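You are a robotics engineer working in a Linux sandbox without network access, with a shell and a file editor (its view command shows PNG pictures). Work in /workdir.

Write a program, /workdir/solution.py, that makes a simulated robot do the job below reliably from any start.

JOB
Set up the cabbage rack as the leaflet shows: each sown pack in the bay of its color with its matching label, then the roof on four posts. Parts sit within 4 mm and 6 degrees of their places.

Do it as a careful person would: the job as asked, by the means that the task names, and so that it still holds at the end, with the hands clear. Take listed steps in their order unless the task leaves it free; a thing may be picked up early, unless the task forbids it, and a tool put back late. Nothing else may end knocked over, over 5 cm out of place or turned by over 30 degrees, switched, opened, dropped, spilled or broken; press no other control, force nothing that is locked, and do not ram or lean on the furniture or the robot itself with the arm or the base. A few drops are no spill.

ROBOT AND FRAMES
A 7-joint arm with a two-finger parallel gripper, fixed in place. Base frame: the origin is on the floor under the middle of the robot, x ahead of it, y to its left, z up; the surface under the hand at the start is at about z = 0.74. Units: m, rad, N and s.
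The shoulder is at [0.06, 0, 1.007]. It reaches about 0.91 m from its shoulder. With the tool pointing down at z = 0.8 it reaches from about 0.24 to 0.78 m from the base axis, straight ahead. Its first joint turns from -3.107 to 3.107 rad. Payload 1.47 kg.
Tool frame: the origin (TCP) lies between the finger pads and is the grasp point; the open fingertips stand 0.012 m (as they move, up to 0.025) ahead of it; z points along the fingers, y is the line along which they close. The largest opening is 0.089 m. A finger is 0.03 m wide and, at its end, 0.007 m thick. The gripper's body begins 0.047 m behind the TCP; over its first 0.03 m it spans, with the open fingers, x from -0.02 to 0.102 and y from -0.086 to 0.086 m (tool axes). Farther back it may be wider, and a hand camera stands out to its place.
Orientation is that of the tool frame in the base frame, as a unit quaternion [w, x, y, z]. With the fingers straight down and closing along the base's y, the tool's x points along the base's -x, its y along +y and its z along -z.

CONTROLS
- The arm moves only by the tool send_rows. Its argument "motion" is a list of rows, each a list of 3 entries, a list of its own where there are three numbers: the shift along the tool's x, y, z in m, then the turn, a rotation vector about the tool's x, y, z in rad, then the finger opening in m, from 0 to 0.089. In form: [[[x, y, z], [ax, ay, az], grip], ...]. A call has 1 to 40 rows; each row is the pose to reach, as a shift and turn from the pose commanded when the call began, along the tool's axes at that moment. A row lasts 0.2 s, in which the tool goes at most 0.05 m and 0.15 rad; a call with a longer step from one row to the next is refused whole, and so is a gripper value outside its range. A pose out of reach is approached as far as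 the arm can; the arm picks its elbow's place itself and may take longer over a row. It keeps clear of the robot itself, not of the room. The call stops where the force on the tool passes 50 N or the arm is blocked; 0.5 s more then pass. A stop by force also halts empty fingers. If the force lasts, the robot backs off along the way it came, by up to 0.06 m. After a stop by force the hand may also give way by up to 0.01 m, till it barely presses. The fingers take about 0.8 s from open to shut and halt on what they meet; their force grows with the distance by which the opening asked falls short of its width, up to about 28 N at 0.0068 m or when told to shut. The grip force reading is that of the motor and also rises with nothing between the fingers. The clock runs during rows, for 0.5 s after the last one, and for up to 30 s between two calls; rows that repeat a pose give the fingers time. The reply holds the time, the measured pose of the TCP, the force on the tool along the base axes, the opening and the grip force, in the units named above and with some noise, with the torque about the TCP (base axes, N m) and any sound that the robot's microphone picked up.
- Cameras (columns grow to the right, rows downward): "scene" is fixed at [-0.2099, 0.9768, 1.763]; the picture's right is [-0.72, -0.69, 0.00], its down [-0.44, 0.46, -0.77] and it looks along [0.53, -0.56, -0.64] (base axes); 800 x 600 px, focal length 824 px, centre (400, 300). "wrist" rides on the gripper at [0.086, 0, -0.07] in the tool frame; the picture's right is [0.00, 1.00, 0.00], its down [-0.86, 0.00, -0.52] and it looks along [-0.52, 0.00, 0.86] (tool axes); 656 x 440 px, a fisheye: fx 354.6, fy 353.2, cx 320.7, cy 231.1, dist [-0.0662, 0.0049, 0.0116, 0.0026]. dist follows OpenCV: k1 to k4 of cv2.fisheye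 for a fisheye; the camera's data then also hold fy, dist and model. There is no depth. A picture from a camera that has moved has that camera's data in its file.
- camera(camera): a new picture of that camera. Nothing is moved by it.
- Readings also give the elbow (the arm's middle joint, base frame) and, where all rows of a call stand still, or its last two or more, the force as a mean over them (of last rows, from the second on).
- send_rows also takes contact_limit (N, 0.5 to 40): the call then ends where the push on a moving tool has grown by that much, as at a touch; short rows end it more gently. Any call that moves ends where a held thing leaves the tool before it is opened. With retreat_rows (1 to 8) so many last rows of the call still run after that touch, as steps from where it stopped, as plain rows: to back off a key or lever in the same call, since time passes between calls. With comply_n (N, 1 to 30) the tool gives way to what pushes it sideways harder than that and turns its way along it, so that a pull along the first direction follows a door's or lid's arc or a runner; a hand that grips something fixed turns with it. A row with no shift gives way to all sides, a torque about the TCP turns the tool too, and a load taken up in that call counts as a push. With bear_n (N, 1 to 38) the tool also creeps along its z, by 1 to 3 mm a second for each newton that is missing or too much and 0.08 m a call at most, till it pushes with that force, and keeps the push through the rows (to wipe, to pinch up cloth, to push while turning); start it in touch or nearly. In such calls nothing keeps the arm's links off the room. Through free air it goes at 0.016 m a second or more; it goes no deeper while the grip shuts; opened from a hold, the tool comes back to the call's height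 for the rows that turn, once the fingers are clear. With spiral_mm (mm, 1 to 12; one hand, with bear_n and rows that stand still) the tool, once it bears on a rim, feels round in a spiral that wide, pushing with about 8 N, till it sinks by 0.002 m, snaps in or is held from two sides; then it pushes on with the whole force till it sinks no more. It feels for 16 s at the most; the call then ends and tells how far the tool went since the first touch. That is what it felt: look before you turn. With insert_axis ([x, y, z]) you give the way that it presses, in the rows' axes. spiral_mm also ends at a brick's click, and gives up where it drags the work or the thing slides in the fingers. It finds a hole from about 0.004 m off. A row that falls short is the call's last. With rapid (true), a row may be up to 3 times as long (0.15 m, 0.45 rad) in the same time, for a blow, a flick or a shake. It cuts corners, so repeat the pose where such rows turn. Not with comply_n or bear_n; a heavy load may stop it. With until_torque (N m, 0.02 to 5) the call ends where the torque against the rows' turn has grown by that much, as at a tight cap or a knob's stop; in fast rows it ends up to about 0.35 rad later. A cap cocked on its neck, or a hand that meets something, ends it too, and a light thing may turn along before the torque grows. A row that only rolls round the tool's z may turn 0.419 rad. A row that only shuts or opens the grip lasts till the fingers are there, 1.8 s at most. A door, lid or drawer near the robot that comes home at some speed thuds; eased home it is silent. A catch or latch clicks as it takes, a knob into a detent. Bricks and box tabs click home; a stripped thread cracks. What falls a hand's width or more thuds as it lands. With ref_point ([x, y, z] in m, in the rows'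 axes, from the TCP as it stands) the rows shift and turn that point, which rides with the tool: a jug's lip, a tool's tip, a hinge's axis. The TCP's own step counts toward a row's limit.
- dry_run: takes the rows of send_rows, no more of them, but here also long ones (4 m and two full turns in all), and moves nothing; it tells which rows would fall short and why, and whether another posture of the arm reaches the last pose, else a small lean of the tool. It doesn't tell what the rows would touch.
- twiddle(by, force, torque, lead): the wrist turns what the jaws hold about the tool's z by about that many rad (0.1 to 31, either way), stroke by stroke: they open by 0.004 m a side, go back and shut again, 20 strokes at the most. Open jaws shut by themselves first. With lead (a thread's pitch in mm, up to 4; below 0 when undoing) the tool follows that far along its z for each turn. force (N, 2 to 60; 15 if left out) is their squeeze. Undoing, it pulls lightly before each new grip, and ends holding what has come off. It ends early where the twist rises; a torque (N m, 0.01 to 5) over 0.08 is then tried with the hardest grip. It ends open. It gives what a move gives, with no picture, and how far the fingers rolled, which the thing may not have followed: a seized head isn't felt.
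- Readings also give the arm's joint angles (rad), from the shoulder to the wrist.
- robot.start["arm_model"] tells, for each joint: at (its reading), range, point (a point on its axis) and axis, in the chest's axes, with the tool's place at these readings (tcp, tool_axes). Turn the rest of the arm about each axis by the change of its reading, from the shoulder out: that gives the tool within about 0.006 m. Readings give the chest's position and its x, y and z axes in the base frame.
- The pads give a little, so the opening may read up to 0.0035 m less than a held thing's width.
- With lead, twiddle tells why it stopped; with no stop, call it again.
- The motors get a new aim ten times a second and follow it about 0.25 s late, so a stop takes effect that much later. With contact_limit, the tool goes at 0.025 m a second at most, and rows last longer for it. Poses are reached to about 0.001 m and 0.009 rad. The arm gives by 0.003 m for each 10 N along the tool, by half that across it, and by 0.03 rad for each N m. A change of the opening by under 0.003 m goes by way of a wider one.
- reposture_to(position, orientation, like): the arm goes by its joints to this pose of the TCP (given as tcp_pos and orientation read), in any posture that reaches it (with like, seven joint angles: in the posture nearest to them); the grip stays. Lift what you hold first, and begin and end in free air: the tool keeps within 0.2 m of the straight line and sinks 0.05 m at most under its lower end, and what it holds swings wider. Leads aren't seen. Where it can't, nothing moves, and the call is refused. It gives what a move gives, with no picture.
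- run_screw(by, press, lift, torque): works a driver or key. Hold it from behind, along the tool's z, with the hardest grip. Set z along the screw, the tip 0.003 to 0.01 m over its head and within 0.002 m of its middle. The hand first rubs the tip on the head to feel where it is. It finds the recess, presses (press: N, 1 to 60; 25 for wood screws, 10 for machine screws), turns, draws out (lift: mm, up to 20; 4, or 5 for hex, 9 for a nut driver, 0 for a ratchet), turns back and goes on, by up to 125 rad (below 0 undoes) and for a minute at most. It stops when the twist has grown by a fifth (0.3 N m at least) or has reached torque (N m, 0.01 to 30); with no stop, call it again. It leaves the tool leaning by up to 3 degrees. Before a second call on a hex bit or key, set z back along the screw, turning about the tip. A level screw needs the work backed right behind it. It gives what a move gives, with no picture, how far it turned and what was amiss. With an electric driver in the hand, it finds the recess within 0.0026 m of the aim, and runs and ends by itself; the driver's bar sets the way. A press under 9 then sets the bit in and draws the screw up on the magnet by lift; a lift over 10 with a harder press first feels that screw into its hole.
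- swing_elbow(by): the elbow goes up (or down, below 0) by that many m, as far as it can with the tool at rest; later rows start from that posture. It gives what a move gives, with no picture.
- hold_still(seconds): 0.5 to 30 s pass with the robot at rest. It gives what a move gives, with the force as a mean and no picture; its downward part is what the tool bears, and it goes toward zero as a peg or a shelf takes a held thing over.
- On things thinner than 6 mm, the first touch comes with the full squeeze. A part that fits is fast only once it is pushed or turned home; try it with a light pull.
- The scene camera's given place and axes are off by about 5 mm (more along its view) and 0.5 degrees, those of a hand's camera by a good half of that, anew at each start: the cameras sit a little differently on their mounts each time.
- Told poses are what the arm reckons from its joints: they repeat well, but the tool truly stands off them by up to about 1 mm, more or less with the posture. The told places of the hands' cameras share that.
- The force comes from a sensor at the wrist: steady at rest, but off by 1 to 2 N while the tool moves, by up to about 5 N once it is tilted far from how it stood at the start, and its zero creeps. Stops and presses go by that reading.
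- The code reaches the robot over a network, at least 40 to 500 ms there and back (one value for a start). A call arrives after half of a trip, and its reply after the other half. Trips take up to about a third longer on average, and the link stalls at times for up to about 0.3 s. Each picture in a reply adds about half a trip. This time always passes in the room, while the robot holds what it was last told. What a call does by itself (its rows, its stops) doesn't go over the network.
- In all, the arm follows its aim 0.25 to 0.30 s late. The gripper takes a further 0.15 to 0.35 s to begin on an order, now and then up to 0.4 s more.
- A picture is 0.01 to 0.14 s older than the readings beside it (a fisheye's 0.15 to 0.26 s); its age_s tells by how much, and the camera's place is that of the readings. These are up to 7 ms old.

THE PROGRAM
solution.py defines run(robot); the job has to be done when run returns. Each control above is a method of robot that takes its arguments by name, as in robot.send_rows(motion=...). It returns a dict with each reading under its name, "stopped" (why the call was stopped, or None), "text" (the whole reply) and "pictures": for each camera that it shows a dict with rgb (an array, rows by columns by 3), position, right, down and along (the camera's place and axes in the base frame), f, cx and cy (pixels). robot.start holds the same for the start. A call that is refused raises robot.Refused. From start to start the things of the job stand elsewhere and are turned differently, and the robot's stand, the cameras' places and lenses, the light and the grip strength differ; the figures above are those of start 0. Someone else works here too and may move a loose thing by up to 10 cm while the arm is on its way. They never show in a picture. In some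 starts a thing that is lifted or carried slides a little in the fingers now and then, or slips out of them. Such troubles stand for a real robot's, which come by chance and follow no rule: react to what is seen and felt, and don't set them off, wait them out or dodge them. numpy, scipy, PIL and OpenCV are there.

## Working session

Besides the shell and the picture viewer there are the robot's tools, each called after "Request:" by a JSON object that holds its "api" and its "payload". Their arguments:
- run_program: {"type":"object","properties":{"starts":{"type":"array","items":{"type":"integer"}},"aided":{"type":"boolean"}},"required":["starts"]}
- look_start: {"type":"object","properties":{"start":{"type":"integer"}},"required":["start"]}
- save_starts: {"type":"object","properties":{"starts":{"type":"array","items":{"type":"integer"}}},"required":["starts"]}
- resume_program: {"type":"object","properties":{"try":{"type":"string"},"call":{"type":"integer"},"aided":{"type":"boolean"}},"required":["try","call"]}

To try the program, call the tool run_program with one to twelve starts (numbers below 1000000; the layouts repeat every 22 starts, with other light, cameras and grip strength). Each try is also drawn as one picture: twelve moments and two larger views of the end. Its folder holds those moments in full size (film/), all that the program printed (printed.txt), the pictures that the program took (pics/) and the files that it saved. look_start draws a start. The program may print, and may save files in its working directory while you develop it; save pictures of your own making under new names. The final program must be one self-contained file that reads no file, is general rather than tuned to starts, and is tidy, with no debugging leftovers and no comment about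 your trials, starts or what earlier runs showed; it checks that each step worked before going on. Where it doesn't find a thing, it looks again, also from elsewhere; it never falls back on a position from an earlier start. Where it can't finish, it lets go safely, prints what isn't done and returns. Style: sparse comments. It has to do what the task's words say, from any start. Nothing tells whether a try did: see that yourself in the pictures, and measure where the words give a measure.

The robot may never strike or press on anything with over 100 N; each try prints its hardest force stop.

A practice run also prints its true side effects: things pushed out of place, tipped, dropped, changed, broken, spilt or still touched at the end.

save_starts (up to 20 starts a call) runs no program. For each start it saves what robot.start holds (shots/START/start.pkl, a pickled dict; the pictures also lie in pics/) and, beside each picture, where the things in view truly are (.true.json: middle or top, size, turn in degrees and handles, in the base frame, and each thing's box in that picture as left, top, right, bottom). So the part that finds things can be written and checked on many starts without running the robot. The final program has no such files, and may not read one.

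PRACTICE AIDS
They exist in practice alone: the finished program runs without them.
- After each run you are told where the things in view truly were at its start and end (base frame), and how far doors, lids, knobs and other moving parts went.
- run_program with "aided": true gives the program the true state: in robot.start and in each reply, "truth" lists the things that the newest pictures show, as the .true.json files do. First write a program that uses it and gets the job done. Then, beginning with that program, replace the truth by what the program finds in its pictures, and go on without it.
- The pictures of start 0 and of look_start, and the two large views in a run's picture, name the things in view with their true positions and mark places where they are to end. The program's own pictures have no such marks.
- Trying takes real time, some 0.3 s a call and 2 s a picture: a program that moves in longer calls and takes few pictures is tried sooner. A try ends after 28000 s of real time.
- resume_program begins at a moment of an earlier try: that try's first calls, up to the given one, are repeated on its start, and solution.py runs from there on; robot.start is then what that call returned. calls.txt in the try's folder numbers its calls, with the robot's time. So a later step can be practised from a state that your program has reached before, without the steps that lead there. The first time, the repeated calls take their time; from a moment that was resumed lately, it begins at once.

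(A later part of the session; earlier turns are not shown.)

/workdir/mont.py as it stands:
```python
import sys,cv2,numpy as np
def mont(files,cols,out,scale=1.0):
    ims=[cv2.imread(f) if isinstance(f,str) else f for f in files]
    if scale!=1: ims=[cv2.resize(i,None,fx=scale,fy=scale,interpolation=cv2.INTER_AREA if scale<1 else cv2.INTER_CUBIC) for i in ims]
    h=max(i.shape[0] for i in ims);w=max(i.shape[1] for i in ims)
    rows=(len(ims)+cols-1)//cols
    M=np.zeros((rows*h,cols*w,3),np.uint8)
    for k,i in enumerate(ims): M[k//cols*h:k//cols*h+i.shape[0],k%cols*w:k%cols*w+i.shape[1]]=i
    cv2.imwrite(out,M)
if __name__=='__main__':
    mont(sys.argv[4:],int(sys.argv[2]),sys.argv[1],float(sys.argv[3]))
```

Request:
{"api": "run_program", "payload": {"starts": [210,220,221,222,223,224,225,226,227,228,229,230]}}

```text
start 210: the program ran to its end; ended at 719 s after 315 calls; force stops 0; side effects: none; picture: runs/052_start210/film.png
truly, at the start (base frame, m): rack base middle [0.538, 0.074, 0.76], turned -95.0 degrees; green cell pack middle [0.62, 0.44, 0.769], turned -93.0 degrees; green stake label middle [0.397, -0.26, 0.796], turned -91.0 degrees; red cell pack middle [0.412, 0.604, 0.769], turned 62.0 degrees; red stake label middle [0.398, -0.164, 0.796], turned -91.0 degrees; yellow cell pack middle [0.326, 0.39, 0.769], turned 11.0 degrees; yellow stake label middle [0.396, -0.292, 0.796], turned -91.0 degrees; blue cell pack middle [0.594, 0.343, 0.769], turned -70.0 degrees; blue stake label middle [0.395, -0.196, 0.796], turned -91.0 degrees; purple cell pack middle [0.471, 0.433, 0.769], turned -10.0 degrees; purple stake label middle [0.395, -0.227, 0.796], turned -91.0 degrees; roof post middle [0.712, -0.159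, 0.849], turned -106.0 degrees; roof post middle [0.699, -0.205, 0.849], turned -106.0 degrees; roof post middle [0.686, -0.252, 0.849], turned -106.0 degrees; roof post middle [0.672, -0.298, 0.849], turned -106.0 degrees; rack roof middle [0.35, 0.062, 0.757], turned -91.0 degrees
truly, at the end (base frame, m): rack base middle [0.538, 0.074, 0.76], turned -95.0 degrees; green cell pack middle [0.547, 0.191, 0.779], turned -95.0 degrees; red cell pack middle [0.543, 0.132, 0.779], turned -95.0 degrees; yellow cell pack middle [0.539, 0.072, 0.779], turned -95.0 degrees; blue cell pack middle [0.532, 0.017, 0.779], turned -95.0 degrees; blue stake label middle [0.576, 0.012, 0.822], turned -95.0 degrees; purple cell pack middle [0.529, -0.042, 0.779], turned -95.0 degrees; purple stake label middle [0.571, -0.044, 0.822], turned -94.0 degrees; roof post middle [0.576, -0.086, 0.853], turned -95.0 degrees; roof post middle [0.602, 0.225, 0.853], turned 13.0 degrees; roof post middle [0.498, 0.234, 0.853], turned -35.0 degrees; roof post middle [0.473, -0.077, 0.853], turned -95.0 degrees; rack roof middle [0.539, 0.075, 0.952], turned -95.0 degrees; leaflet middle [0.814, 0.13, 0.873], turned -84.0 degrees
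The cabbage rack is set up.

start 220: the program ran to its end; ended at 686 s after 329 calls; force stops 0; side effects: none; picture: runs/052_start220/film.png
truly, at the start (base frame, m): rack base middle [0.547, 0.089, 0.76], turned -95.0 degrees; green cell pack middle [0.6, 0.431, 0.769], turned 80.0 degrees; green stake label middle [0.403, -0.245, 0.796], turned -119.0 degrees; red cell pack middle [0.388, 0.521, 0.769], turned 84.0 degrees; red stake label middle [0.45, -0.161, 0.796], turned -119.0 degrees; yellow cell pack middle [0.659, 0.564, 0.769], turned 53.0 degrees; yellow stake label middle [0.387, -0.273, 0.796], turned -119.0 degrees; blue cell pack middle [0.582, 0.323, 0.769], turned -81.0 degrees; blue stake label middle [0.432, -0.188, 0.796], turned -119.0 degrees; purple cell pack middle [0.427, 0.364, 0.769], turned 177.0 degrees; purple stake label middle [0.416, -0.215, 0.796], turned -119.0 degrees; roof post middle [0.624, -0.166, 0.849], turned -68.0 degrees; roof post middle [0.642, -0.211, 0.849], turned -68.0 degrees; roof post middle [0.66, -0.255, 0.849], turned -68.0 degrees; roof post middle [0.678, -0.299, 0.849], turned -68.0 degrees; rack roof middle [0.347, 0.102, 0.757], turned -90.0 degrees
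truly, at the end (base frame, m): rack base middle [0.547, 0.089, 0.76], turned -95.0 degrees; green cell pack middle [0.56, 0.204, 0.779], turned -95.0 degrees; red cell pack middle [0.553, 0.147, 0.779], turned -95.0 degrees; yellow cell pack middle [0.549, 0.088, 0.779], turned -95.0 degrees; blue cell pack middle [0.543, 0.029, 0.779], turned -95.0 degrees; purple cell pack middle [0.538, -0.027, 0.779], turned -96.0 degrees; purple stake label middle [0.579, -0.03, 0.822], turned -96.0 degrees; roof post middle [0.613, 0.239, 0.853], turned -20.0 degrees; roof post middle [0.584, -0.072, 0.853], turned -50.0 degrees; roof post middle [0.51, 0.249, 0.853], turned -20.0 degrees; roof post middle [0.48, -0.062, 0.853], turned -50.0 degrees; rack roof middle [0.548, 0.088, 0.952], turned -95.0 degrees; leaflet middle [0.798, 0.129, 0.873], turned -92.0 degrees
The cabbage rack is set up.

start 221: the program ran to its end; ended at 617 s after 330 calls; force stops 0; side effects: none; picture: runs/052_start221/film.png
truly, at the start (base frame, m): rack base middle [0.615, 0.179, 0.76], turned -85.0 degrees; green cell pack middle [0.636, 0.527, 0.769], turned 107.0 degrees; green stake label middle [0.45, -0.135, 0.796], turned -57.0 degrees; red cell pack middle [0.493, 0.448, 0.769], turned -134.0 degrees; red stake label middle [0.397, -0.055, 0.796], turned -57.0 degrees; yellow cell pack middle [0.67, 0.635, 0.769], turned -91.0 degrees; yellow stake label middle [0.467, -0.162, 0.796], turned -57.0 degrees; blue cell pack middle [0.632, 0.442, 0.769], turned -89.0 degrees; blue stake label middle [0.412, -0.083, 0.796], turned -57.0 degrees; purple cell pack middle [0.425, 0.623, 0.769], turned 22.0 degrees; purple stake label middle [0.43, -0.11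, 0.796], turned -57.0 degrees; roof post middle [0.624, -0.078, 0.849], turned -73.0 degrees; roof post middle [0.638, -0.124, 0.849], turned -73.0 degrees; roof post middle [0.652, -0.17, 0.849], turned -73.0 degrees; roof post middle [0.666, -0.216, 0.849], turned -73.0 degrees; rack roof middle [0.407, 0.18, 0.757], turned -94.0 degrees
truly, at the end (base frame, m): rack base middle [0.615, 0.179, 0.76], turned -85.0 degrees; green cell pack middle [0.605, 0.294, 0.779], turned -85.0 degrees; red cell pack middle [0.611, 0.237, 0.779], turned -85.0 degrees; yellow cell pack middle [0.617, 0.179, 0.779], turned -85.0 degrees; blue cell pack middle [0.622, 0.122, 0.779], turned -85.0 degrees; purple cell pack middle [0.627, 0.062, 0.779], turned -85.0 degrees; roof post middle [0.652, 0.339, 0.853], turned -24.0 degrees; roof post middle [0.681, 0.029, 0.853], turned -54.0 degrees; roof post middle [0.549, 0.329, 0.853], turned -25.0 degrees; roof post middle [0.578, 0.019, 0.853], turned -55.0 degrees; rack roof middle [0.616, 0.18, 0.952], turned -85.0 degrees; leaflet middle [0.822, 0.148, 0.873], turned -90.0 degrees
The cabbage rack is set up.

start 222: the program ran to its end; ended at 615 s after 329 calls; force stops 0; side effects: none; picture: runs/052_start222/film.png
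truly, at the start (base frame, m): rack base middle [0.638, 0.131, 0.76], turned -94.0 degrees; green cell pack middle [0.805, 0.398, 0.769], turned 13.0 degrees; green stake label middle [0.422, -0.201, 0.796], turned -83.0 degrees; red cell pack middle [0.568, 0.493, 0.769], turned 18.0 degrees; red stake label middle [0.41, -0.105, 0.796], turned -83.0 degrees; yellow cell pack middle [0.702, 0.536, 0.769], turned -102.0 degrees; yellow stake label middle [0.426, -0.232, 0.796], turned -83.0 degrees; blue cell pack middle [0.629, 0.363, 0.769], turned -91.0 degrees; blue stake label middle [0.411, -0.138, 0.796], turned -83.0 degrees; purple cell pack middle [0.409, 0.531, 0.769], turned 21.0 degrees; purple stake label middle [0.416, -0.169, 0.796], turned -83.0 degrees; roof post middle [0.582, -0.141, 0.849], turned -59.0 degrees; roof post middle [0.607, -0.182, 0.849], turned -59.0 degrees; roof post middle [0.632, -0.223, 0.849], turned -59.0 degrees; roof post middle [0.656, -0.264, 0.849], turned -59.0 degrees; rack roof middle [0.403, 0.152, 0.757], turned -88.0 degrees
truly, at the end (base frame, m): rack base middle [0.638, 0.131, 0.76], turned -94.0 degrees; green cell pack middle [0.648, 0.246, 0.779], turned -94.0 degrees; green stake label middle [0.691, 0.243, 0.822], turned -94.0 degrees; red cell pack middle [0.644, 0.188, 0.779], turned -95.0 degrees; red stake label middle [0.687, 0.185, 0.822], turned -95.0 degrees; yellow cell pack middle [0.64, 0.13, 0.779], turned -94.0 degrees; blue cell pack middle [0.633, 0.073, 0.779], turned -93.0 degrees; purple cell pack middle [0.63, 0.015, 0.779], turned -94.0 degrees; roof post middle [0.702, 0.282, 0.853], turned -26.0 degrees; roof post middle [0.678, -0.029, 0.853], turned -49.0 degrees; roof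 post middle [0.598, 0.291, 0.853], turned -20.0 degrees; roof post middle [0.574, -0.02, 0.853], turned -34.0 degrees; rack roof middle [0.639, 0.131, 0.952], turned -94.0 degrees; leaflet middle [0.867, 0.094, 0.873], turned -94.0 degrees
The cabbage rack is set up.

start 223: the program ran to its end; ended at 721 s after 321 calls; force stops 0; side effects: none; picture: runs/052_start223/film.png
truly, at the start (base frame, m): rack base middle [0.615, 0.122, 0.76], turned -88.0 degrees; green cell pack middle [0.53, 0.532, 0.769], turned -179.0 degrees; green stake label middle [0.486, -0.203, 0.796], turned -94.0 degrees; red cell pack middle [0.411, 0.412, 0.769], turned -87.0 degrees; red stake label middle [0.493, -0.107, 0.796], turned -94.0 degrees; yellow cell pack middle [0.724, 0.578, 0.769], turned 81.0 degrees; yellow stake label middle [0.484, -0.235, 0.796], turned -94.0 degrees; blue cell pack middle [0.63, 0.351, 0.769], turned -93.0 degrees; blue stake label middle [0.488, -0.139, 0.796], turned -94.0 degrees; purple cell pack middle [0.442, 0.561, 0.769], turned 179.0 degrees; purple stake label middle [0.486, -0.171, 0.796], turned -94.0 degrees; roof post middle [0.605, -0.131, 0.849], turned -99.0 degrees; roof post middle [0.598, -0.179, 0.849], turned -99.0 degrees; roof post middle [0.59, -0.226, 0.849], turned -99.0 degrees; roof post middle [0.583, -0.274, 0.849], turned -99.0 degrees; rack roof middle [0.416, 0.169, 0.757], turned -93.0 degrees
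truly, at the end (base frame, m): rack base middle [0.615, 0.122, 0.76], turned -88.0 degrees; green cell pack middle [0.612, 0.237, 0.779], turned -88.0 degrees; red cell pack middle [0.614, 0.179, 0.779], turned -88.0 degrees; yellow cell pack middle [0.617, 0.121, 0.779], turned -87.0 degrees; blue cell pack middle [0.619, 0.066, 0.779], turned -88.0 degrees; purple cell pack middle [0.62, 0.005, 0.779], turned -88.0 degrees; purple stake label middle [0.664, 0.007, 0.822], turned -88.0 degrees; roof post middle [0.661, 0.28, 0.853], turned -41.0 degrees; roof post middle [0.674, -0.032, 0.853], turned -70.0 degrees; roof post middle [0.557, 0.276, 0.853], turned -28.0 degrees; roof post middle [0.57, -0.037, 0.853], turned -73.0 degrees; rack roof middle [0.617, 0.121, 0.952], turned -88.0 degrees
The cabbage rack is set up.

start 224: the program ran to its end; ended at 602 s after 317 calls; force stops 0; side effects: none; picture: runs/052_start224/film.png
truly, at the start (base frame, m): rack base middle [0.598, 0.079, 0.76], turned -98.0 degrees; green cell pack middle [0.624, 0.445, 0.769], turned -84.0 degrees; green stake label middle [0.388, -0.211, 0.796], turned -87.0 degrees; red cell pack middle [0.38, 0.362, 0.769], turned -117.0 degrees; red stake label middle [0.383, -0.115, 0.796], turned -87.0 degrees; yellow cell pack middle [0.677, 0.532, 0.769], turned -95.0 degrees; yellow stake label middle [0.389, -0.243, 0.796], turned -87.0 degrees; blue cell pack middle [0.667, 0.338, 0.769], turned -54.0 degrees; blue stake label middle [0.382, -0.148, 0.796], turned -87.0 degrees; purple cell pack middle [0.439, 0.567, 0.769], turned 100.0 degrees; purple stake label middle [0.383, -0.179, 0.796], turned -87.0 degrees; roof post middle [0.597,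 -0.199, 0.849], turned -82.0 degrees; roof post middle [0.603, -0.247, 0.849], turned -82.0 degrees; roof post middle [0.609, -0.294, 0.849], turned -82.0 degrees; roof post middle [0.615, -0.342, 0.849], turned -82.0 degrees; rack roof middle [0.406, 0.11, 0.757], turned -90.0 degrees
truly, at the end (base frame, m): rack base middle [0.598, 0.079, 0.76], turned -98.0 degrees; green cell pack middle [0.617, 0.193, 0.779], turned -98.0 degrees; red cell pack middle [0.607, 0.137, 0.779], turned -99.0 degrees; yellow cell pack middle [0.6, 0.079, 0.779], turned -99.0 degrees; blue cell pack middle [0.59, 0.021, 0.779], turned -98.0 degrees; purple cell pack middle [0.581, -0.036, 0.779], turned -98.0 degrees; purple stake label middle [0.624, -0.041, 0.822], turned -98.0 degrees; roof post middle [0.672, 0.225, 0.853], turned -38.0 degrees; roof post middle [0.627, -0.084, 0.853], turned -68.0 degrees; roof post middle [0.569, 0.241, 0.853], turned -38.0 degrees; roof post middle [0.524, -0.068, 0.853], turned -47.0 degrees; rack roof middle [0.599, 0.079, 0.952], turned -98.0 degrees
The cabbage rack is set up.

start 225: the program ran to its end; ended at 836 s after 413 calls; force stops 0; side effects: none; picture: runs/052_start225/film.png
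truly, at the start (base frame, m): rack base middle [0.559, 0.045, 0.76], turned -94.0 degrees; green cell pack middle [0.66, 0.446, 0.769], turned 123.0 degrees; green stake label middle [0.468, -0.314, 0.796], turned -98.0 degrees; red cell pack middle [0.409, 0.274, 0.769], turned -87.0 degrees; red stake label middle [0.482, -0.219, 0.796], turned -98.0 degrees; yellow cell pack middle [0.46, 0.549, 0.769], turned -103.0 degrees; yellow stake label middle [0.463, -0.346, 0.796], turned -98.0 degrees; blue cell pack middle [0.581, 0.312, 0.769], turned -78.0 degrees; blue stake label middle [0.474, -0.251, 0.796], turned -98.0 degrees; purple cell pack middle [0.42, 0.422, 0.769], turned -126.0 degrees; purple stake label middle [0.47, -0.282, 0.796], turned -98.0 degrees; roof post middle [0.665, -0.214, 0.849], turned -95.0 degrees; roof post middle [0.66, -0.262, 0.849], turned -95.0 degrees; roof post middle [0.656, -0.309, 0.849], turned -95.0 degrees; roof post middle [0.652, -0.357, 0.849], turned -95.0 degrees; rack roof middle [0.337, 0.013, 0.757], turned -95.0 degrees
truly, at the end (base frame, m): rack base middle [0.559, 0.045, 0.76], turned -94.0 degrees; green cell pack middle [0.568, 0.16, 0.779], turned -94.0 degrees; red cell pack middle [0.562, 0.102, 0.779], turned -94.0 degrees; yellow cell pack middle [0.56, 0.043, 0.779], turned -94.0 degrees; blue cell pack middle [0.555, -0.014, 0.779], turned -94.0 degrees; purple cell pack middle [0.55, -0.072, 0.779], turned -94.0 degrees; roof post middle [0.622, 0.197, 0.853], turned -47.0 degrees; roof post middle [0.598, -0.114, 0.853], turned -79.0 degrees; roof post middle [0.518, 0.204, 0.853], turned -34.0 degrees; roof post middle [0.495, -0.107, 0.853], turned -76.0 degrees; rack roof middle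 [0.56, 0.045, 0.952], turned -94.0 degrees; leaflet middle [0.798, 0.122, 0.873], turned -80.0 degrees
The cabbage rack is set up.

start 226: the program ran to its end; ended at 717 s after 339 calls; force stops 0; side effects: none; picture: runs/052_start226/film.png
truly, at the start (base frame, m): rack base middle [0.605, 0.059, 0.76], turned -93.0 degrees; green cell pack middle [0.711, 0.494, 0.769], turned 74.0 degrees; green stake label middle [0.463, -0.278, 0.796], turned -100.0 degrees; red cell pack middle [0.42, 0.333, 0.769], turned -103.0 degrees; red stake label middle [0.479, -0.184, 0.796], turned -100.0 degrees; yellow cell pack middle [0.546, 0.44, 0.769], turned 7.0 degrees; yellow stake label middle [0.457, -0.31, 0.796], turned -100.0 degrees; blue cell pack middle [0.679, 0.36, 0.769], turned 0.0 degrees; blue stake label middle [0.471, -0.215, 0.796], turned -100.0 degrees; purple cell pack middle [0.438, 0.475, 0.769], turned -164.0 degrees; purple stake label middle [0.466, -0.246, 0.796], turned -100.0 degrees; roof post middle [0.594, -0.197, 0.849], turned -99.0 degrees; roof post middle [0.587, -0.244, 0.849], turned -99.0 degrees; roof post middle [0.58, -0.292, 0.849], turned -99.0 degrees; roof post middle [0.573, -0.339, 0.849], turned -99.0 degrees; rack roof middle [0.413, 0.098, 0.757], turned -90.0 degrees
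truly, at the end (base frame, m): rack base middle [0.605, 0.059, 0.76], turned -93.0 degrees; green cell pack middle [0.613, 0.175, 0.779], turned -93.0 degrees; green stake label middle [0.657, 0.172, 0.822], turned -93.0 degrees; red cell pack middle [0.609, 0.116, 0.779], turned -93.0 degrees; red stake label middle [0.652, 0.115, 0.822], turned -93.0 degrees; yellow cell pack middle [0.607, 0.058, 0.779], turned -93.0 degrees; yellow stake label middle [0.651, 0.056, 0.822], turned -94.0 degrees; blue cell pack middle [0.603, 0.001, 0.779], turned -93.0 degrees; blue stake label middle [0.644, -0.002, 0.822], turned -93.0 degrees; purple cell pack middle [0.599, -0.056, 0.779], turned -93.0 degrees; purple stake label middle [0.641, -0.058, 0.822], turned -93.0 degrees; roof post middle [0.666, 0.212, 0.853], turned -48.0 degrees; roof post middle [0.648, -0.1, 0.853], turned -79.0 degrees; roof post middle [0.562, 0.218, 0.853], turned -34.0 degrees; roof post middle [0.544, -0.094, 0.853], turned -79.0 degrees; rack roof middle [0.606, 0.059, 0.952], turned -93.0 degrees
The cabbage rack is set up.

start 227: the program ran to its end; ended at 626 s after 332 calls; force stops 0; side effects: none; picture: runs/052_start227/film.png
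truly, at the start (base frame, m): rack base middle [0.564, 0.216, 0.76], turned -87.0 degrees; green cell pack middle [0.591, 0.523, 0.769], turned -98.0 degrees; green stake label middle [0.346, -0.117, 0.796], turned -113.0 degrees; red cell pack middle [0.381, 0.446, 0.769], turned 77.0 degrees; red stake label middle [0.382, -0.029, 0.796], turned -113.0 degrees; yellow cell pack middle [0.687, 0.615, 0.769], turned 116.0 degrees; yellow stake label middle [0.333, -0.147, 0.796], turned -113.0 degrees; blue cell pack middle [0.557, 0.438, 0.769], turned -88.0 degrees; blue stake label middle [0.368, -0.057, 0.796], turned -113.0 degrees; purple cell pack middle [0.365, 0.586, 0.769], turned 33.0 degrees; purple stake label middle [0.355, -0.087, 0.796], turned -113.0 degrees; roof post middle [0.599, -0.087, 0.849], turned -64.0 degrees; roof post middle [0.62, -0.13, 0.849], turned -64.0 degrees; roof post middle [0.641, -0.173, 0.849], turned -64.0 degrees; roof post middle [0.662, -0.216, 0.849], turned -64.0 degrees; rack roof middle [0.384, 0.209, 0.757], turned -92.0 degrees
truly, at the end (base frame, m): rack base middle [0.564, 0.216, 0.76], turned -87.0 degrees; green cell pack middle [0.558, 0.332, 0.779], turned -87.0 degrees; red cell pack middle [0.562, 0.275, 0.779], turned -87.0 degrees; yellow cell pack middle [0.564, 0.216, 0.779], turned -87.0 degrees; blue cell pack middle [0.568, 0.158, 0.779], turned -87.0 degrees; purple cell pack middle [0.571, 0.1, 0.779], turned -87.0 degrees; purple stake label middle [0.614, 0.102, 0.822], turned -87.0 degrees; roof post middle [0.607, 0.375, 0.853], turned -26.0 degrees; roof post middle [0.624, 0.063, 0.853], turned -42.0 degrees; roof post middle [0.503, 0.369, 0.853], turned -12.0 degrees; roof post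 middle [0.52, 0.058, 0.853], turned -42.0 degrees; rack roof middle [0.564, 0.218, 0.952], turned -87.0 degrees; leaflet middle [0.783, 0.3, 0.873], turned -86.0 degrees
The cabbage rack is set up.

start 228: the program ran to its end; ended at 607 s after 314 calls; force stops 0; side effects: none; picture: runs/052_start228/film.png
truly, at the start (base frame, m): rack base middle [0.566, 0.021, 0.76], turned -92.0 degrees; green cell pack middle [0.654, 0.354, 0.769], turned 95.0 degrees; green stake label middle [0.362, -0.271, 0.796], turned -117.0 degrees; red cell pack middle [0.364, 0.305, 0.769], turned -86.0 degrees; red stake label middle [0.405, -0.185, 0.796], turned -117.0 degrees; yellow cell pack middle [0.51, 0.552, 0.769], turned 109.0 degrees; yellow stake label middle [0.348, -0.3, 0.796], turned -117.0 degrees; blue cell pack middle [0.511, 0.287, 0.769], turned -97.0 degrees; blue stake label middle [0.388, -0.213, 0.796], turned -117.0 degrees; purple cell pack middle [0.385, 0.429, 0.769], turned 102.0 degrees; purple stake label middle [0.374, -0.241, 0.796], turned -117.0 degrees; roof post middle [0.647, -0.232, 0.849], turned -111.0 degrees; roof post middle [0.63, -0.277, 0.849], turned -111.0 degrees; roof post middle [0.613, -0.322, 0.849], turned -111.0 degrees; roof post middle [0.595, -0.367, 0.849], turned -111.0 degrees; rack roof middle [0.39, 0.052, 0.757], turned -93.0 degrees
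truly, at the end (base frame, m): rack base middle [0.566, 0.021, 0.76], turned -92.0 degrees; green cell pack middle [0.571, 0.137, 0.779], turned -91.0 degrees; red cell pack middle [0.569, 0.079, 0.779], turned -92.0 degrees; yellow cell pack middle [0.568, 0.02, 0.779], turned -92.0 degrees; blue cell pack middle [0.566, -0.039, 0.779], turned -92.0 degrees; purple cell pack middle [0.563, -0.096, 0.779], turned -92.0 degrees; purple stake label middle [0.607, -0.097, 0.822], turned -92.0 degrees; roof post middle [0.623, 0.175, 0.853], turned -46.0 degrees; roof post middle [0.613, -0.136, 0.853], turned -77.0 degrees; roof post middle [0.519, 0.178, 0.853], turned -47.0 degrees; roof post middle [0.509, -0.133, 0.853], turned -92.0 degrees; rack roof middle [0.567, 0.021, 0.952], turned -92.0 degrees; leaflet middle [0.787, 0.071, 0.873], turned -85.0 degrees
The cabbage rack is set up.

start 229: the program ran to its end; ended at 217 s after 144 calls; force stops 0; side effects: none; picture: runs/052_start229/film.png
truly, at the start (base frame, m): rack base middle [0.545, 0.163, 0.76], turned -93.0 degrees; green cell pack middle [0.476, 0.465, 0.769], turned -87.0 degrees; green stake label middle [0.324, -0.164, 0.796], turned -87.0 degrees; red cell pack middle [0.396, 0.398, 0.769], turned -87.0 degrees; red stake label middle [0.319, -0.068, 0.796], turned -87.0 degrees; yellow cell pack middle [0.57, 0.582, 0.769], turned 110.0 degrees; yellow stake label middle [0.325, -0.196, 0.796], turned -87.0 degrees; blue cell pack middle [0.603, 0.401, 0.769], turned -88.0 degrees; blue stake label middle [0.318, -0.1, 0.796], turned -87.0 degrees; purple cell pack middle [0.383, 0.61, 0.769], turned -13.0 degrees; purple stake label middle [0.319, -0.132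, 0.796], turned -87.0 degrees; roof post middle [0.649, -0.116, 0.849], turned -118.0 degrees; roof post middle [0.627, -0.159, 0.849], turned -118.0 degrees; roof post middle [0.604, -0.201, 0.849], turned -118.0 degrees; roof post middle [0.582, -0.244, 0.849], turned -118.0 degrees; rack roof middle [0.362, 0.168, 0.757], turned -86.0 degrees
truly, at the end (base frame, m): rack base middle [0.545, 0.163, 0.76], turned -93.0 degrees; green cell pack middle [0.476, 0.465, 0.769], turned -87.0 degrees; green stake label middle [0.324, -0.164, 0.796], turned -87.0 degrees; red cell pack middle [0.549, 0.22, 0.779], turned -94.0 degrees; red stake label middle [0.319, -0.068, 0.796], turned -87.0 degrees; yellow cell pack middle [0.57, 0.582, 0.769], turned 110.0 degrees; yellow stake label middle [0.325, -0.196, 0.796], turned -87.0 degrees; blue cell pack middle [0.518, 0.404, 0.769], turned -87.0 degrees; blue stake label middle [0.318, -0.1, 0.796], turned -87.0 degrees; purple cell pack middle [0.383, 0.61, 0.769], turned -13.0 degrees; purple stake label middle [0.319, -0.132, 0.796], turned -87.0 degrees; roof post middle [0.649, -0.116, 0.849], turned -118.0 degrees; roof post middle [0.627, -0.159, 0.849], turned -118.0 degrees; roof post middle [0.604, -0.201, 0.849], turned -118.0 degrees; roof post middle [0.582, -0.244, 0.849], turned -118.0 degrees; rack roof middle [0.362, 0.168, 0.757], turned -86.0 degrees
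Not done: green pack, yellow pack, blue pack, purple pack, green label, red label, yellow label, blue label, purple label, first post, second post, third post, fourth post, roof. Last trouble: the fingers met something on the way to the green pack.

start 230: the program ran to its end; ended at 683 s after 349 calls; force stops 0; side effects: none; picture: runs/052_start230/film.png
truly, at the start (base frame, m): rack base middle [0.398, 0.467, 0.76], turned -59.0 degrees; green cell pack middle [0.217, 0.773, 0.769], turned 77.0 degrees; green stake label middle [0.52, 0.121, 0.796], turned -12.0 degrees; red cell pack middle [0.069, 0.52, 0.769], turned -42.0 degrees; red stake label middle [0.426, 0.141, 0.796], turned -12.0 degrees; yellow cell pack middle [-0.049, 0.753, 0.769], turned 96.0 degrees; yellow stake label middle [0.552, 0.114, 0.796], turned -12.0 degrees; blue cell pack middle [0.187, 0.61, 0.769], turned -47.0 degrees; blue stake label middle [0.457, 0.132, 0.796], turned -12.0 degrees; purple cell pack middle [0.013, 0.59, 0.769], turned -68.0 degrees; purple stake label middle [0.488, 0.125, 0.796], turned -12.0 degrees; roof post middle [0.602, 0.298, 0.849], turned -44.0 degrees; roof post middle [0.636, 0.264, 0.849], turned -44.0 degrees; roof post middle [0.671, 0.23, 0.849], turned -44.0 degrees; roof post middle [0.705, 0.197, 0.849], turned -44.0 degrees; rack roof middle [0.257, 0.303, 0.757], turned -47.0 degrees
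truly, at the end (base frame, m): rack base middle [0.398, 0.467, 0.76], turned -59.0 degrees; green cell pack middle [0.337, 0.566, 0.779], turned -58.0 degrees; red cell pack middle [0.368, 0.516, 0.779], turned -59.0 degrees; yellow cell pack middle [0.398, 0.467, 0.779], turned -58.0 degrees; blue cell pack middle [0.428, 0.416, 0.779], turned -59.0 degrees; purple cell pack middle [0.459, 0.367, 0.779], turned -59.0 degrees; roof post middle [0.361, 0.627, 0.853], turned 2.0 degrees; roof post middle [0.523, 0.361, 0.853], turned -28.0 degrees; roof post middle [0.272, 0.573, 0.853], turned 1.0 degrees; roof post middle [0.434, 0.306, 0.853], turned -13.0 degrees; rack roof middle [0.399, 0.467, 0.952], turned -59.0 degrees; leaflet middle [0.584, 0.622, 0.873], turned -49.0 degrees
The cabbage rack is set up.
```

```bash
cd /workdir && cut -c1-150 runs/052_start229/calls.txt | sed -n 1,75p; cat fp.py; ls runs/052_start229/pics | head -80 | tr '\n' ' '
```

```text
1 1.7 s send_rows
2 8.6 s send_rows
3 8.7 s camera
4 12.9 s send_rows
5 13.0 s camera
6 18.9 s send_rows
7 18.9 s camera
8 23.0 s send_rows
9 23.1 s camera
10 29.6 s send_rows
11 29.6 s camera
12 34.1 s send_rows
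13 34.1 s camera
14 40.2 s send_rows
15 40.3 s camera
16 48.0 s send_rows
17 48.0 s camera
18 53.5 s send_rows
19 53.6 s camera
20 57.9 s send_rows
21 58.0 s camera
22 61.8 s send_rows
23 61.8 s camera
24 65.7 s send_rows
25 65.7 s camera
26 70.8 s send_rows
27 70.8 s camera
28 73.1 s send_rows
29 75.7 s send_rows
30 75.8 s camera
31 77.6 s send_rows
32 78.8 s send_rows
33 81.0 s send_rows
34 81.0 s camera
35 82.7 s send_rows
36 84.4 s send_rows
37 87.4 s send_rows
38 87.5 s camera
39 88.8 s send_rows
40 90.0 s send_rows
41 92.5 s send_rows
42 93.9 s send_rows
43 96.2 s send_rows
44 98.1 s send_rows
45 100.1 s send_rows
46 100.2 s camera
47 101.4 s send_rows
48 104.0 s send_rows
49 104.1 s camera
50 105.4 s send_rows
51 107.3 s send_rows
52 108.6 s send_rows
53 109.7 s hold_still
54 111.1 s send_rows
55 111.1 s camera
56 112.6 s send_rows
57 112.7 s camera
58 114.0 s send_rows
59 116.1 s send_rows
60 117.7 s send_rows
61 118.7 s hold_still
62 120.1 s send_rows
63 120.2 s camera
64 122.0 s send_rows
65 122.1 s camera
66 123.4 s send_rows
67 125.5 s send_rows
68 127.2 s send_rows
69 128.3 s hold_still
70 129.6 s send_rows
71 129.7 s camera
72 131.2 s send_rows
73 131.2 s camera
74 132.5 s send_rows
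75 134.6 s send_rows
import sys,glob,cv2,numpy as np
from mont import mont
# fp.py RUN_startS call... : pictures of a final-build try at (or just after) these calls
d='runs/'+sys.argv[1]; calls=[l.split() for l in open(d+'/calls.txt') if l[0].isdigit()]
cams=[int(c[0]) for c in calls if c[3]=='camera']; pics=sorted(glob.glob(d+'/pics/*.png'))
pics=pics[len(pics)-len(cams):]
a,b=map(int,sys.argv[2:4]); ims=[]
for n,p in zip(cams,pics):
    if a<=n<=b:
        im=cv2.resize(cv2.imread(p),(492,330)); cv2.putText(im,str(n),(5,22),0,.7,(0,255,255),2); ims.append(im)
mont(ims,4,'tmp/a.png'); print(len(ims))
000_scene.json 000_scene.png 000_wrist.json 000_wrist.png 004_wrist.json 004_wrist.png 006_wrist.json 006_wrist.png 009_wrist.json 009_wrist.png 011_wrist.json 011_wrist.png 014_wrist.json 014_wrist.png 016_wrist.json 016_wrist.png 019_wrist.json 019_wrist.png 022_wrist.json 022_wrist.png 025_wrist.json 025_wrist.png 027_wrist.json 027_wrist.png 030_wrist.json 030_wrist.png 032_wrist.json 032_wrist.png 035_wrist.json 035_wrist.png 038_wrist.json 038_wrist.png 044_wrist.json 044_wrist.png 049_wrist.json 049_wrist.png 059_wrist.json 059_wrist.png 063_wrist.json 063_wrist.png 070_wrist.json 070_wrist.png 072_wrist.json 072_wrist.png 079_wrist.json 079_wrist.png 081_wrist.json 081_wrist.png 088_wrist.json 088_wrist.png 091_wrist.json 091_wrist.png 098_wrist.json 098_wrist.png 100_wrist.json 100_wrist.png 107_wrist.json 107_wrist.png 109_wrist.json 109_wrist.png 116_wrist.json 116_wrist.png 118_wrist.json 118_wrist.png 125_wrist.json 125_wrist.png 127_wrist.json 127_wrist.png 134_wrist.json 134_wrist.png 136_wrist.json 136_wrist.png 143_wrist.json 143_wrist.png 145_wrist.json 145_wrist.png 152_wrist.json 152_wrist.png 154_wrist.json 154_wrist.png 
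```

```bash
cd /workdir && cat src/p3_job.py
```

```text
# ---------------------------------------------------------------- the bench

Hold = collections.namedtuple('Hold', 'name pose grip')
NOTHING = np.zeros((0, 3))


def proven(name, quality, score, least=0.72):
    """Whether enough of a thing's edges and of its colours were found; plenty of the one makes up for the other."""
    return (quality > 0.5 and score > min(least, 1.5 - quality)) or (name in ('rack', 'roof') and quality > 0.3 and score > 0.85)


class Bench:
    """What is known of the things on the bench, and the looks and moves that keep clear of them."""

    def __init__(self, robot):
        self.robot, self.arm = robot, Arm(robot)
        self.grey, self.fix, self.ground = None, np.zeros(6), None
        self.at, self.bays, self.lost, self.fallen = {}, {}, {}, set()
        self.held, self.misses, self.stuck = None, 0, False
        self.on = {name: (block, Pose([x, 0, BLOCK_FLOOR]))
                   for block, names, seats in (('post block', POSTS, POST_SEATS), ('label block', LABELS, LABEL_SEATS))
                   for name, x in zip(names, seats)}

    def riders(self, name):
        direct = [rider for rider, (carrier, _) in self.on.items() if carrier == name]
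        return direct + [further for rider in direct for further in self.riders(rider)]

    def place(self, name, pose):
        """Notes a thing's pose, and with it that of all that it carries."""
        self.at[name] = pose
        if name in self.on:
            self.on[name] = self.on[name][0], self.at[self.on[name][0]].inverse() @ pose
        for rider, (carrier, where) in list(self.on.items()):
            if carrier == name:
                self.place(rider, pose @ where)

    def forget(self, name):
        self.on.pop(name, None)
        self.fallen.discard(name)
        return self.at.pop(name)

    def holes(self):
        """Which post stands in which hole of the rack."""
        return {post: np.hypot(*(HOLES - self.on[post][1].p[:2]).T).argmin() for post in self.riders('rack') if post in POSTS}

    def model(self, name, laden=True):
        riders = self.riders(name)
        if name == 'post block':
            return post_block_model([POSTS.index(post) for post in riders])
        if name == 'label block':
            return label_block_model()
        if name == 'rack':
            packs = [pack for pack in PACKS if pack in riders]
            model = rack_model([self.bays[pack] for pack in packs], self.holes().values())
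            for pack in packs if laden else ():
                model.include(pack_model(colour_of(pack)), self.on[pack][1], 0.25)
        elif name in PACKS + LABELS:
            model = (pack_model if name in PACKS else label_model)(colour_of(name))
        else:
            model = roof_model() if name == 'roof' else post_model()
        if name in ['rack'] + self.riders('rack') and name != 'roof':
            model.solids = [(self.at[name].inverse() @ self.at[rider], SIZES[kind(rider)]) for rider in self.riders('rack')]
        return model

    def obstacles(self, without=None):
        shapes = [pose(SHAPES[kind(name)]) for name, pose in self.at.items() if name != without]
        return np.asfortranarray(np.vstack([NOTHING] + shapes), np.float32)

    def room(self, pose, obstacles):
        least = clearance(pose, self.arm.gap, obstacles)
        if self.held:
            least = min(least, load_clearance(self.held.name, pose @ self.held.pose, obstacles, SAG[kind(self.held.name)]))
        return least

    @property
    def load(self):
        return self.arm.pose @ self.held.pose

    def travel(self, goal):
        """Takes the hand and its load to a pose by the lowest way that is clear."""
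        arm, obstacles = self.arm, self.obstacles()
        start = arm.aim
        ends = [self.room(pose, obstacles) for pose in (start, goal)]
        high, best = max(start.p[2], goal.p[2]), None
        for height, inward in [(None, 0)] + [(high + up, inward) for up in (0, 0.03, 0.06, 0.1, 0.15, 0.22) for inward in (0, 0.08, -0.1)]:
            goals = [goal]
            if height is not None:
                over = [within_reach(pose.shifted((height - pose.p[2]) * UP), min(0.01, spare_reach(pose))) for pose in (start, goal)]
                drawn = [within_reach(pose.shifted(-inward * heading_vector(azimuth(pose.p)))) for pose in over]
                goals = [over[0], *(drawn if inward else []), over[1], goal]
            poses = arm.route(goals, 0.015, 0.12)
            merit = min(spare_reach(pose) for pose in poses) - min(0.004, spare_reach(start), spare_reach(goal)) + 1e-4
            for pose in poses:
                if best is not None and merit < best[0]:
                    break
                wanted = min(0.012, *[end - 0.001 + 0.15 * np.hypot(*(pose.p - at.p)[:2]) for end, at in zip(ends, (start, goal))])
                merit = min(merit, self.room(pose, obstacles) - wanted)
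            if best is None or merit > best[0]:
                best = merit, goals
            if merit >= 0:
                break
        if best[0] < 0: note('   tight way', best[0], ends, goal.p)  # DEV
        self.stuck = best[0] < -0.008
        if self.stuck or ends[1] < 0.001:
            raise Setback('no clear way')
        arm.move(*best[1])

    def go_up(self):
        """Takes the hand up into free air; there an arm that has wound up or found no way on is set right."""
        arm, side = self.arm, azimuth(self.arm.aim.p)
        high = Pose(SHOULDER + 0.5 * heading_vector(side) + 0.13 * UP, tool(side))
        if arm.wound_up or self.stuck:
            with contextlib.suppress(Setback):
                self.travel(within_reach(Pose(high.p, arm.aim.R)))
            self.stuck = False
            return arm.unwind()
        self.travel(high)

    def limber_up(self):
        if (self.arm.wound_up or self.stuck) and (self.misses or not self.held):
            self.go_up()

    def look(self):
        picture = self.robot.camera(camera='wrist')['pictures']['wrist']
        return View(picture, self.grey, self.fix, self.arm.pose, self.arm.gap)

    def without_load(self, view):
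        if self.held:
            view.cover(self.load(SHAPES[kind(self.held.name)]))
        return view

    def look_at(self, point, height, back=0.0, heading=None):
        """A picture of a point from about `height` above it and `back` before it, or as near to that as can be."""
        heading = azimuth(point) if heading is None else heading
        self.limber_up()
        obstacles, options = self.obstacles(), []
        for further, higher, off in itertools.product(span(-0.24, 0.28, 0.04), (0, 0.04, 0.1, -0.04, 0.16), (0, -10, -20, 10)):
            eye = point + (height + higher) * UP - (back + further) * heading_vector(heading)
            R = tool(heading, np.arctan2(back + further, height + higher) + (24 + off) * DEG)
            options.append((abs(further) + max(higher, -2 * higher) + 0.002 * abs(off), Pose(eye - R @ CAMERA_AT, R)))
        for _, pose in sorted(options, key=lambda option: option[0]):
            if spare_reach(pose) > 0.015 and comfortable(pose, bend=WELL_BENT) and self.room(pose, obstacles) > 0.02:
                self.travel(pose)
                return self.without_load(self.look())
        raise Setback('no place to look from')

    def taken(self, name):
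        others = ['rack', 'roof'] + (['post block', 'label block'] if 'block' in name else [])
        return [(self.at[other], SIZES[other]) for other in others if other in self.at and other != name and other not in self.on]

    def spot(self, name, view, centre, within):
        """Searches a picture for a thing that stands on the bench; gives the best pose and a score, over 1 if sure."""
        model = self.model(name)
        pose, score = search(view, model, centre, within, taken=self.taken(name))
        pose, quality = fit([view], model, pose)
        sure = score > 0.5 and proven(name, quality, agreement(view, model, pose))
        return self.facing(name, pose), sure + 0.6 * score + 0.3 * quality

    def facing(self, name, pose):
        """Of the two ways that a two-sided thing can be read, the one known before, else that of the rack."""
        like = self.at.get(name, self.at.get('rack'))
        if name in PACKS or name == 'rack' or like is None or pose.R[:, 0] @ like.R[:, 0] >= 0:
            return pose
        return pose @ Pose(np.zeros(3), turn(np.pi * UP))

    def measure(self, name, view):
        """Updates a thing's pose from a picture, also if it has been moved; tells whether it was seen."""
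        model, known = self.model(name), self.at[name]
        near, _ = search(view, model, known.p, 0.03, known.yaw + np.arange(-12, 13, 3) * DEG)
        fits = [fit([view], model, start) for start in (known, near)]
        scores = [(quality, agreement(view, model, pose)) for pose, quality in fits]
        best = int(sum(scores[1]) > sum(scores[0]) + 0.03)
        pose, (quality, score) = fits[best][0], scores[best]
        note('   measure', name, best, quality, score, (pose.p - known.p) * 1000, wrap(pose.yaw - known.yaw) / DEG, off_truth(name, pose))  # DEV
        least = 0.72 if name in PACKS else 0.25 if self.held and self.held.name == 'roof' else 0.55
        if not proven(name, quality, score, least) or pose.distance(known) > 0.006:
            pose, score = self.spot(name, view, known.p, 0.16)
            note('   searched', name, score, (pose.p - known.p) * 1000)  # DEV
            if score < 1:
                return False
        if name == 'rack':
            # The packs have play in their bays, so the rack's own edges decide.
            own, quality = fit([view], self.model(name, laden=False), pose, reach=0.004)
            note('   own edges', quality, (own.p - pose.p) * 1000, off_truth(name, own))  # DEV
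            pose = own if quality > 0.6 else pose
        self.place(name, pose)
        return True

    def glance(self, view, but=None):
        """Measures anew all that stands loose and is well in sight."""
        for name in STANDING:
            if name in self.at and name != but and name not in self.on and name not in self.fallen:
                top = self.at[name](outline(*np.array(SIZES[kind(name)][:2]) / 2, SIZES[kind(name)][2], 0.02))
                if view.sees(top).all() and np.linalg.norm(top - view.camera.p, axis=1).max() < 0.45:
                    self.measure(name, view)

    def sweeps(self):
        middle = azimuth(self.at['rack'].p if 'rack' in self.at else self.arm.pose.p)
        return [(middle + side * DEG, 0.42) for side in (0, 38, -34, 20, -20, 60, -55, 85, -80) if abs(middle + side * DEG) < 1.7]

    def look_out(self, heading, out):
        """A picture from high up, and the place on the bench that it is aimed at."""
        self.travel(Pose(SHOULDER + out * heading_vector(heading) + 0.1 * UP, tool(heading, 40 * DEG)))
        return self.without_load(self.look()), SHOULDER + (out + 0.13) * heading_vector(heading)

    def survey(self, names):
        """Sweeps the bench from above till the named things are found; gives the picture that shows each best."""
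        found = {name: (0.0, None, None) for name in names}
        sweeps, followed = self.sweeps(), set()
        for count in range(len(sweeps) + len(names)):
            doubtful = [name for name in names if found[name][0] < (1.65 if count < 5 else 1)]
            hints = [name for name in doubtful if name not in followed and count >= 3]
            if hints:
                followed.add(hints[0])
                heading, out = azimuth(found[hints[0]][1].p), np.clip(radius(found[hints[0]][1].p) - 0.15, 0.42, 0.66)
            elif doubtful and sweeps:
                heading, out = sweeps.pop(0)
            else:
                break
            view, centre = self.look_out(heading, out)
            for name in names:
                pose, score = self.spot(name, view, centre, 0.42)
                if score > found[name][0]:
                    found[name] = score, pose, view
                    if score > 1:
                        self.place(name, pose)
            note('survey', heading / DEG, out, *['%s %.2f' % (n[:3], f[0]) for n, f in found.items()])  # DEV
        missing = [name for name in names if found[name][0] < 1]
        if missing:
            raise Setback('not found: ' + ', '.join(missing))
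        return {name: found[name][2] for name in names}

    def locate(self, name, height=0.26):
        """Looks at a thing from close by; if it is not there, from higher up and then all over the bench."""
        for rise in (0, 0.14, None):
            if rise is None:
                self.survey([name])
            view = self.look_at(self.at[name].p + 0.04 * UP, height + (rise or 0))
            if self.measure(name, view):
                return view
        raise Setback(name + ' not found')

    def for_finding(self, name, view, decoys=()):
        """The view, told of all else that is known to be in it."""
        tags = self.at['rack'](lattice(span(-0.145, 0.145, 0.005), (-0.078, -0.07, -0.062), (0.028, 0.036, 0.044)))
        things = [(points, (0, 0)) for points in (tags, *decoys)]
        for other, pose in self.at.items():
            alike = np.array([colour_of(other) == colour_of(name) or {other, name} <= set(POSTS), kind(other) == kind(name)])
            if other != name:
                things.append((pose(SHAPES[kind(other)]), 0.5 * ~alike * (other != 'leaflet')))
        view.expect(things)
        return view

    def on_ground(self, points):
        """Whether points lie over the part of the bench that things stood on at first."""
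        return all(cv2.pointPolygonTest(self.ground, tuple(map(float, point[:2])), False) >= 0 for point in points)

    def tag(self, bay):
        return self.at['rack'](lattice((bay - 2) * BAY_PITCH + span(-0.018, 0.018, 0.006), -0.068, RACK_SIZE[2]))

    def hunt(self, name, guesses):
        """The pose of a part that has got away, and whether it has fallen; looks near where it was last, then all over."""
        hint, height = np.r_[self.lost[name](centre_of(name))[:2], TABLE], 0.36 if name in POSTS + ['roof'] else 0.27
        self.arm.set_grip(OPEN)
        decoys, seat, best = [], guesses[0], (0.2, None)

        def find(views, centre, within):
            views, relief = [self.for_finding(name, view, decoys) for view in views], relief_of(self.obstacles(), self.ground)
            pose, likeness = find_anyhow(name, views, centre, within, relief, [self.lost[name], *guesses])
            note('   hunted' if len(views) > 1 else '   hunt', name, likeness, pose(centre_of(name)), pose.R[2], off_truth(name, pose))  # DEV
            return pose, likeness

        for sweep in [None] + self.sweeps()[:7]:
            view, centre = self.look_out(*sweep) if sweep else (self.look_at(hint, height + 0.08), hint)
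            within = 0.36 if sweep else 0.25
            if name in STANDING:
                pose, score = self.spot(name, view, centre, within)
                if score > 1:
                    return pose, False
            pose, likeness = find([view], centre, within)
            if likeness > 0.22:
                centre, guesses = np.r_[pose(centre_of(name))[:2], min(pose(centre_of(name))[2], TABLE + 0.05)], [pose, *guesses]
                aside = 0.09 * heading_vector(azimuth(centre) + np.pi / 2)
                views = [self.look_at(centre + k * aside, height, back, azimuth(centre)) for k, back in ((-1, -0.03), (0, 0.11), (1, -0.03))]
                for view in views:
                    self.glance(view)
                pose, likeness = find(views, centre, 0.12)
                if likeness > (0.18 if pose.distance(seat) < 0.004 else 0.35):
                    return pose, True
                best = max(best, (likeness, pose), key=lambda found: found[0])
                decoys.append(guesses.pop(0)(SHAPES[kind(name)]))
        if best[1] is None:
            raise Setback('the %s is not to be found' % name)
        return best[1], True

    def get_to_know(self):
        """Finds everything, and the hand camera's true place on its mount."""
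        arm = self.arm
        self.grey = bench_grey(self.robot.start['pictures']['wrist']['rgb'])
        first = View(self.robot.start['pictures']['wrist'], self.grey, self.fix, arm.pose, arm.gap)
        pose, score = self.spot('rack', first, arm.pose.p, 0.5)
        arm.move(within_reach(Pose([*arm.pose.p[:2], 1.1], arm.aim.R)))
        if score < 1:
            self.survey(['rack'])
        else:
            self.at['rack'] = pose
        views = self.survey(STANDING)
        rack = self.at['rack']
        view = self.look_at(rack([0, 0.04, 0.04]), 0.4)
        if not self.measure('rack', view):
            view = self.locate('rack', 0.4)
        self.at['leaflet'] = find_leaflet(view, self.at['rack'])
        self.calibrate(view)
        for name in STANDING[1:]:
            views[name].correct(self.fix)
            pose, score = self.spot(name, views[name], self.at[name].p, 0.04)
            if score > 1:
                self.place(name, pose)
        self.ground = cv2.convexHull(np.vstack([self.at[name](SHAPES[kind(name)])[:, :2] for name in STANDING]).astype(np.float32))

    def calibrate(self, overview):
        rack, model, views = self.at['rack'], self.model('rack'), [overview]
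        back = rack.yaw + np.pi / 2
        for heading, lean, height in ((90, 0, 0.25), (0, 0, 0.17), (-90, 0, 0.25), (0, 30, 0.17)):
            self.travel(within_reach(Pose(rack([0, -0.03, height]), tool(back + heading * DEG, lean * DEG)), 0.03))
            views.append(self.look())
        fixes = {reach: np.zeros(6) for reach in (0.008, 0.012, 0.018)}
        fits = [(*fit(views, model, rack, reach=reach, fix=fix), fix) for reach, fix in fixes.items()]
        pose, quality, fix = max(fits, key=lambda found: found[1])
        for view in views:
            view.correct(fix)
        note('calibrated', fix * 1000, quality, off_truth('rack', pose))  # DEV
        if quality < 0.55:
            raise Setback('the pictures of the rack do not agree')
        self.fix, self.at['rack'] = fix, pose
        self.bays = match_colours([overview, views[-1]], [self.tag(bay) for bay in range(5)], PACKS)


def match_colours(views, places, names):
    """Which of the places, each a set of points, shows the colour of which part."""
    shares = np.nan_to_num([[[view.share(colour_of(name), points) for points in places] for name in names] for view in views]).max(axis=0)
    rows = range(len(names))
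    order = max(itertools.permutations(rows), key=lambda order: shares[rows, order].sum())
    note('   colours', order, shares[rows, order])  # DEV
    if shares[rows, order].min() < 0.06:
        raise Setback('the colours could not be told')
    return dict(zip(names, order))
```

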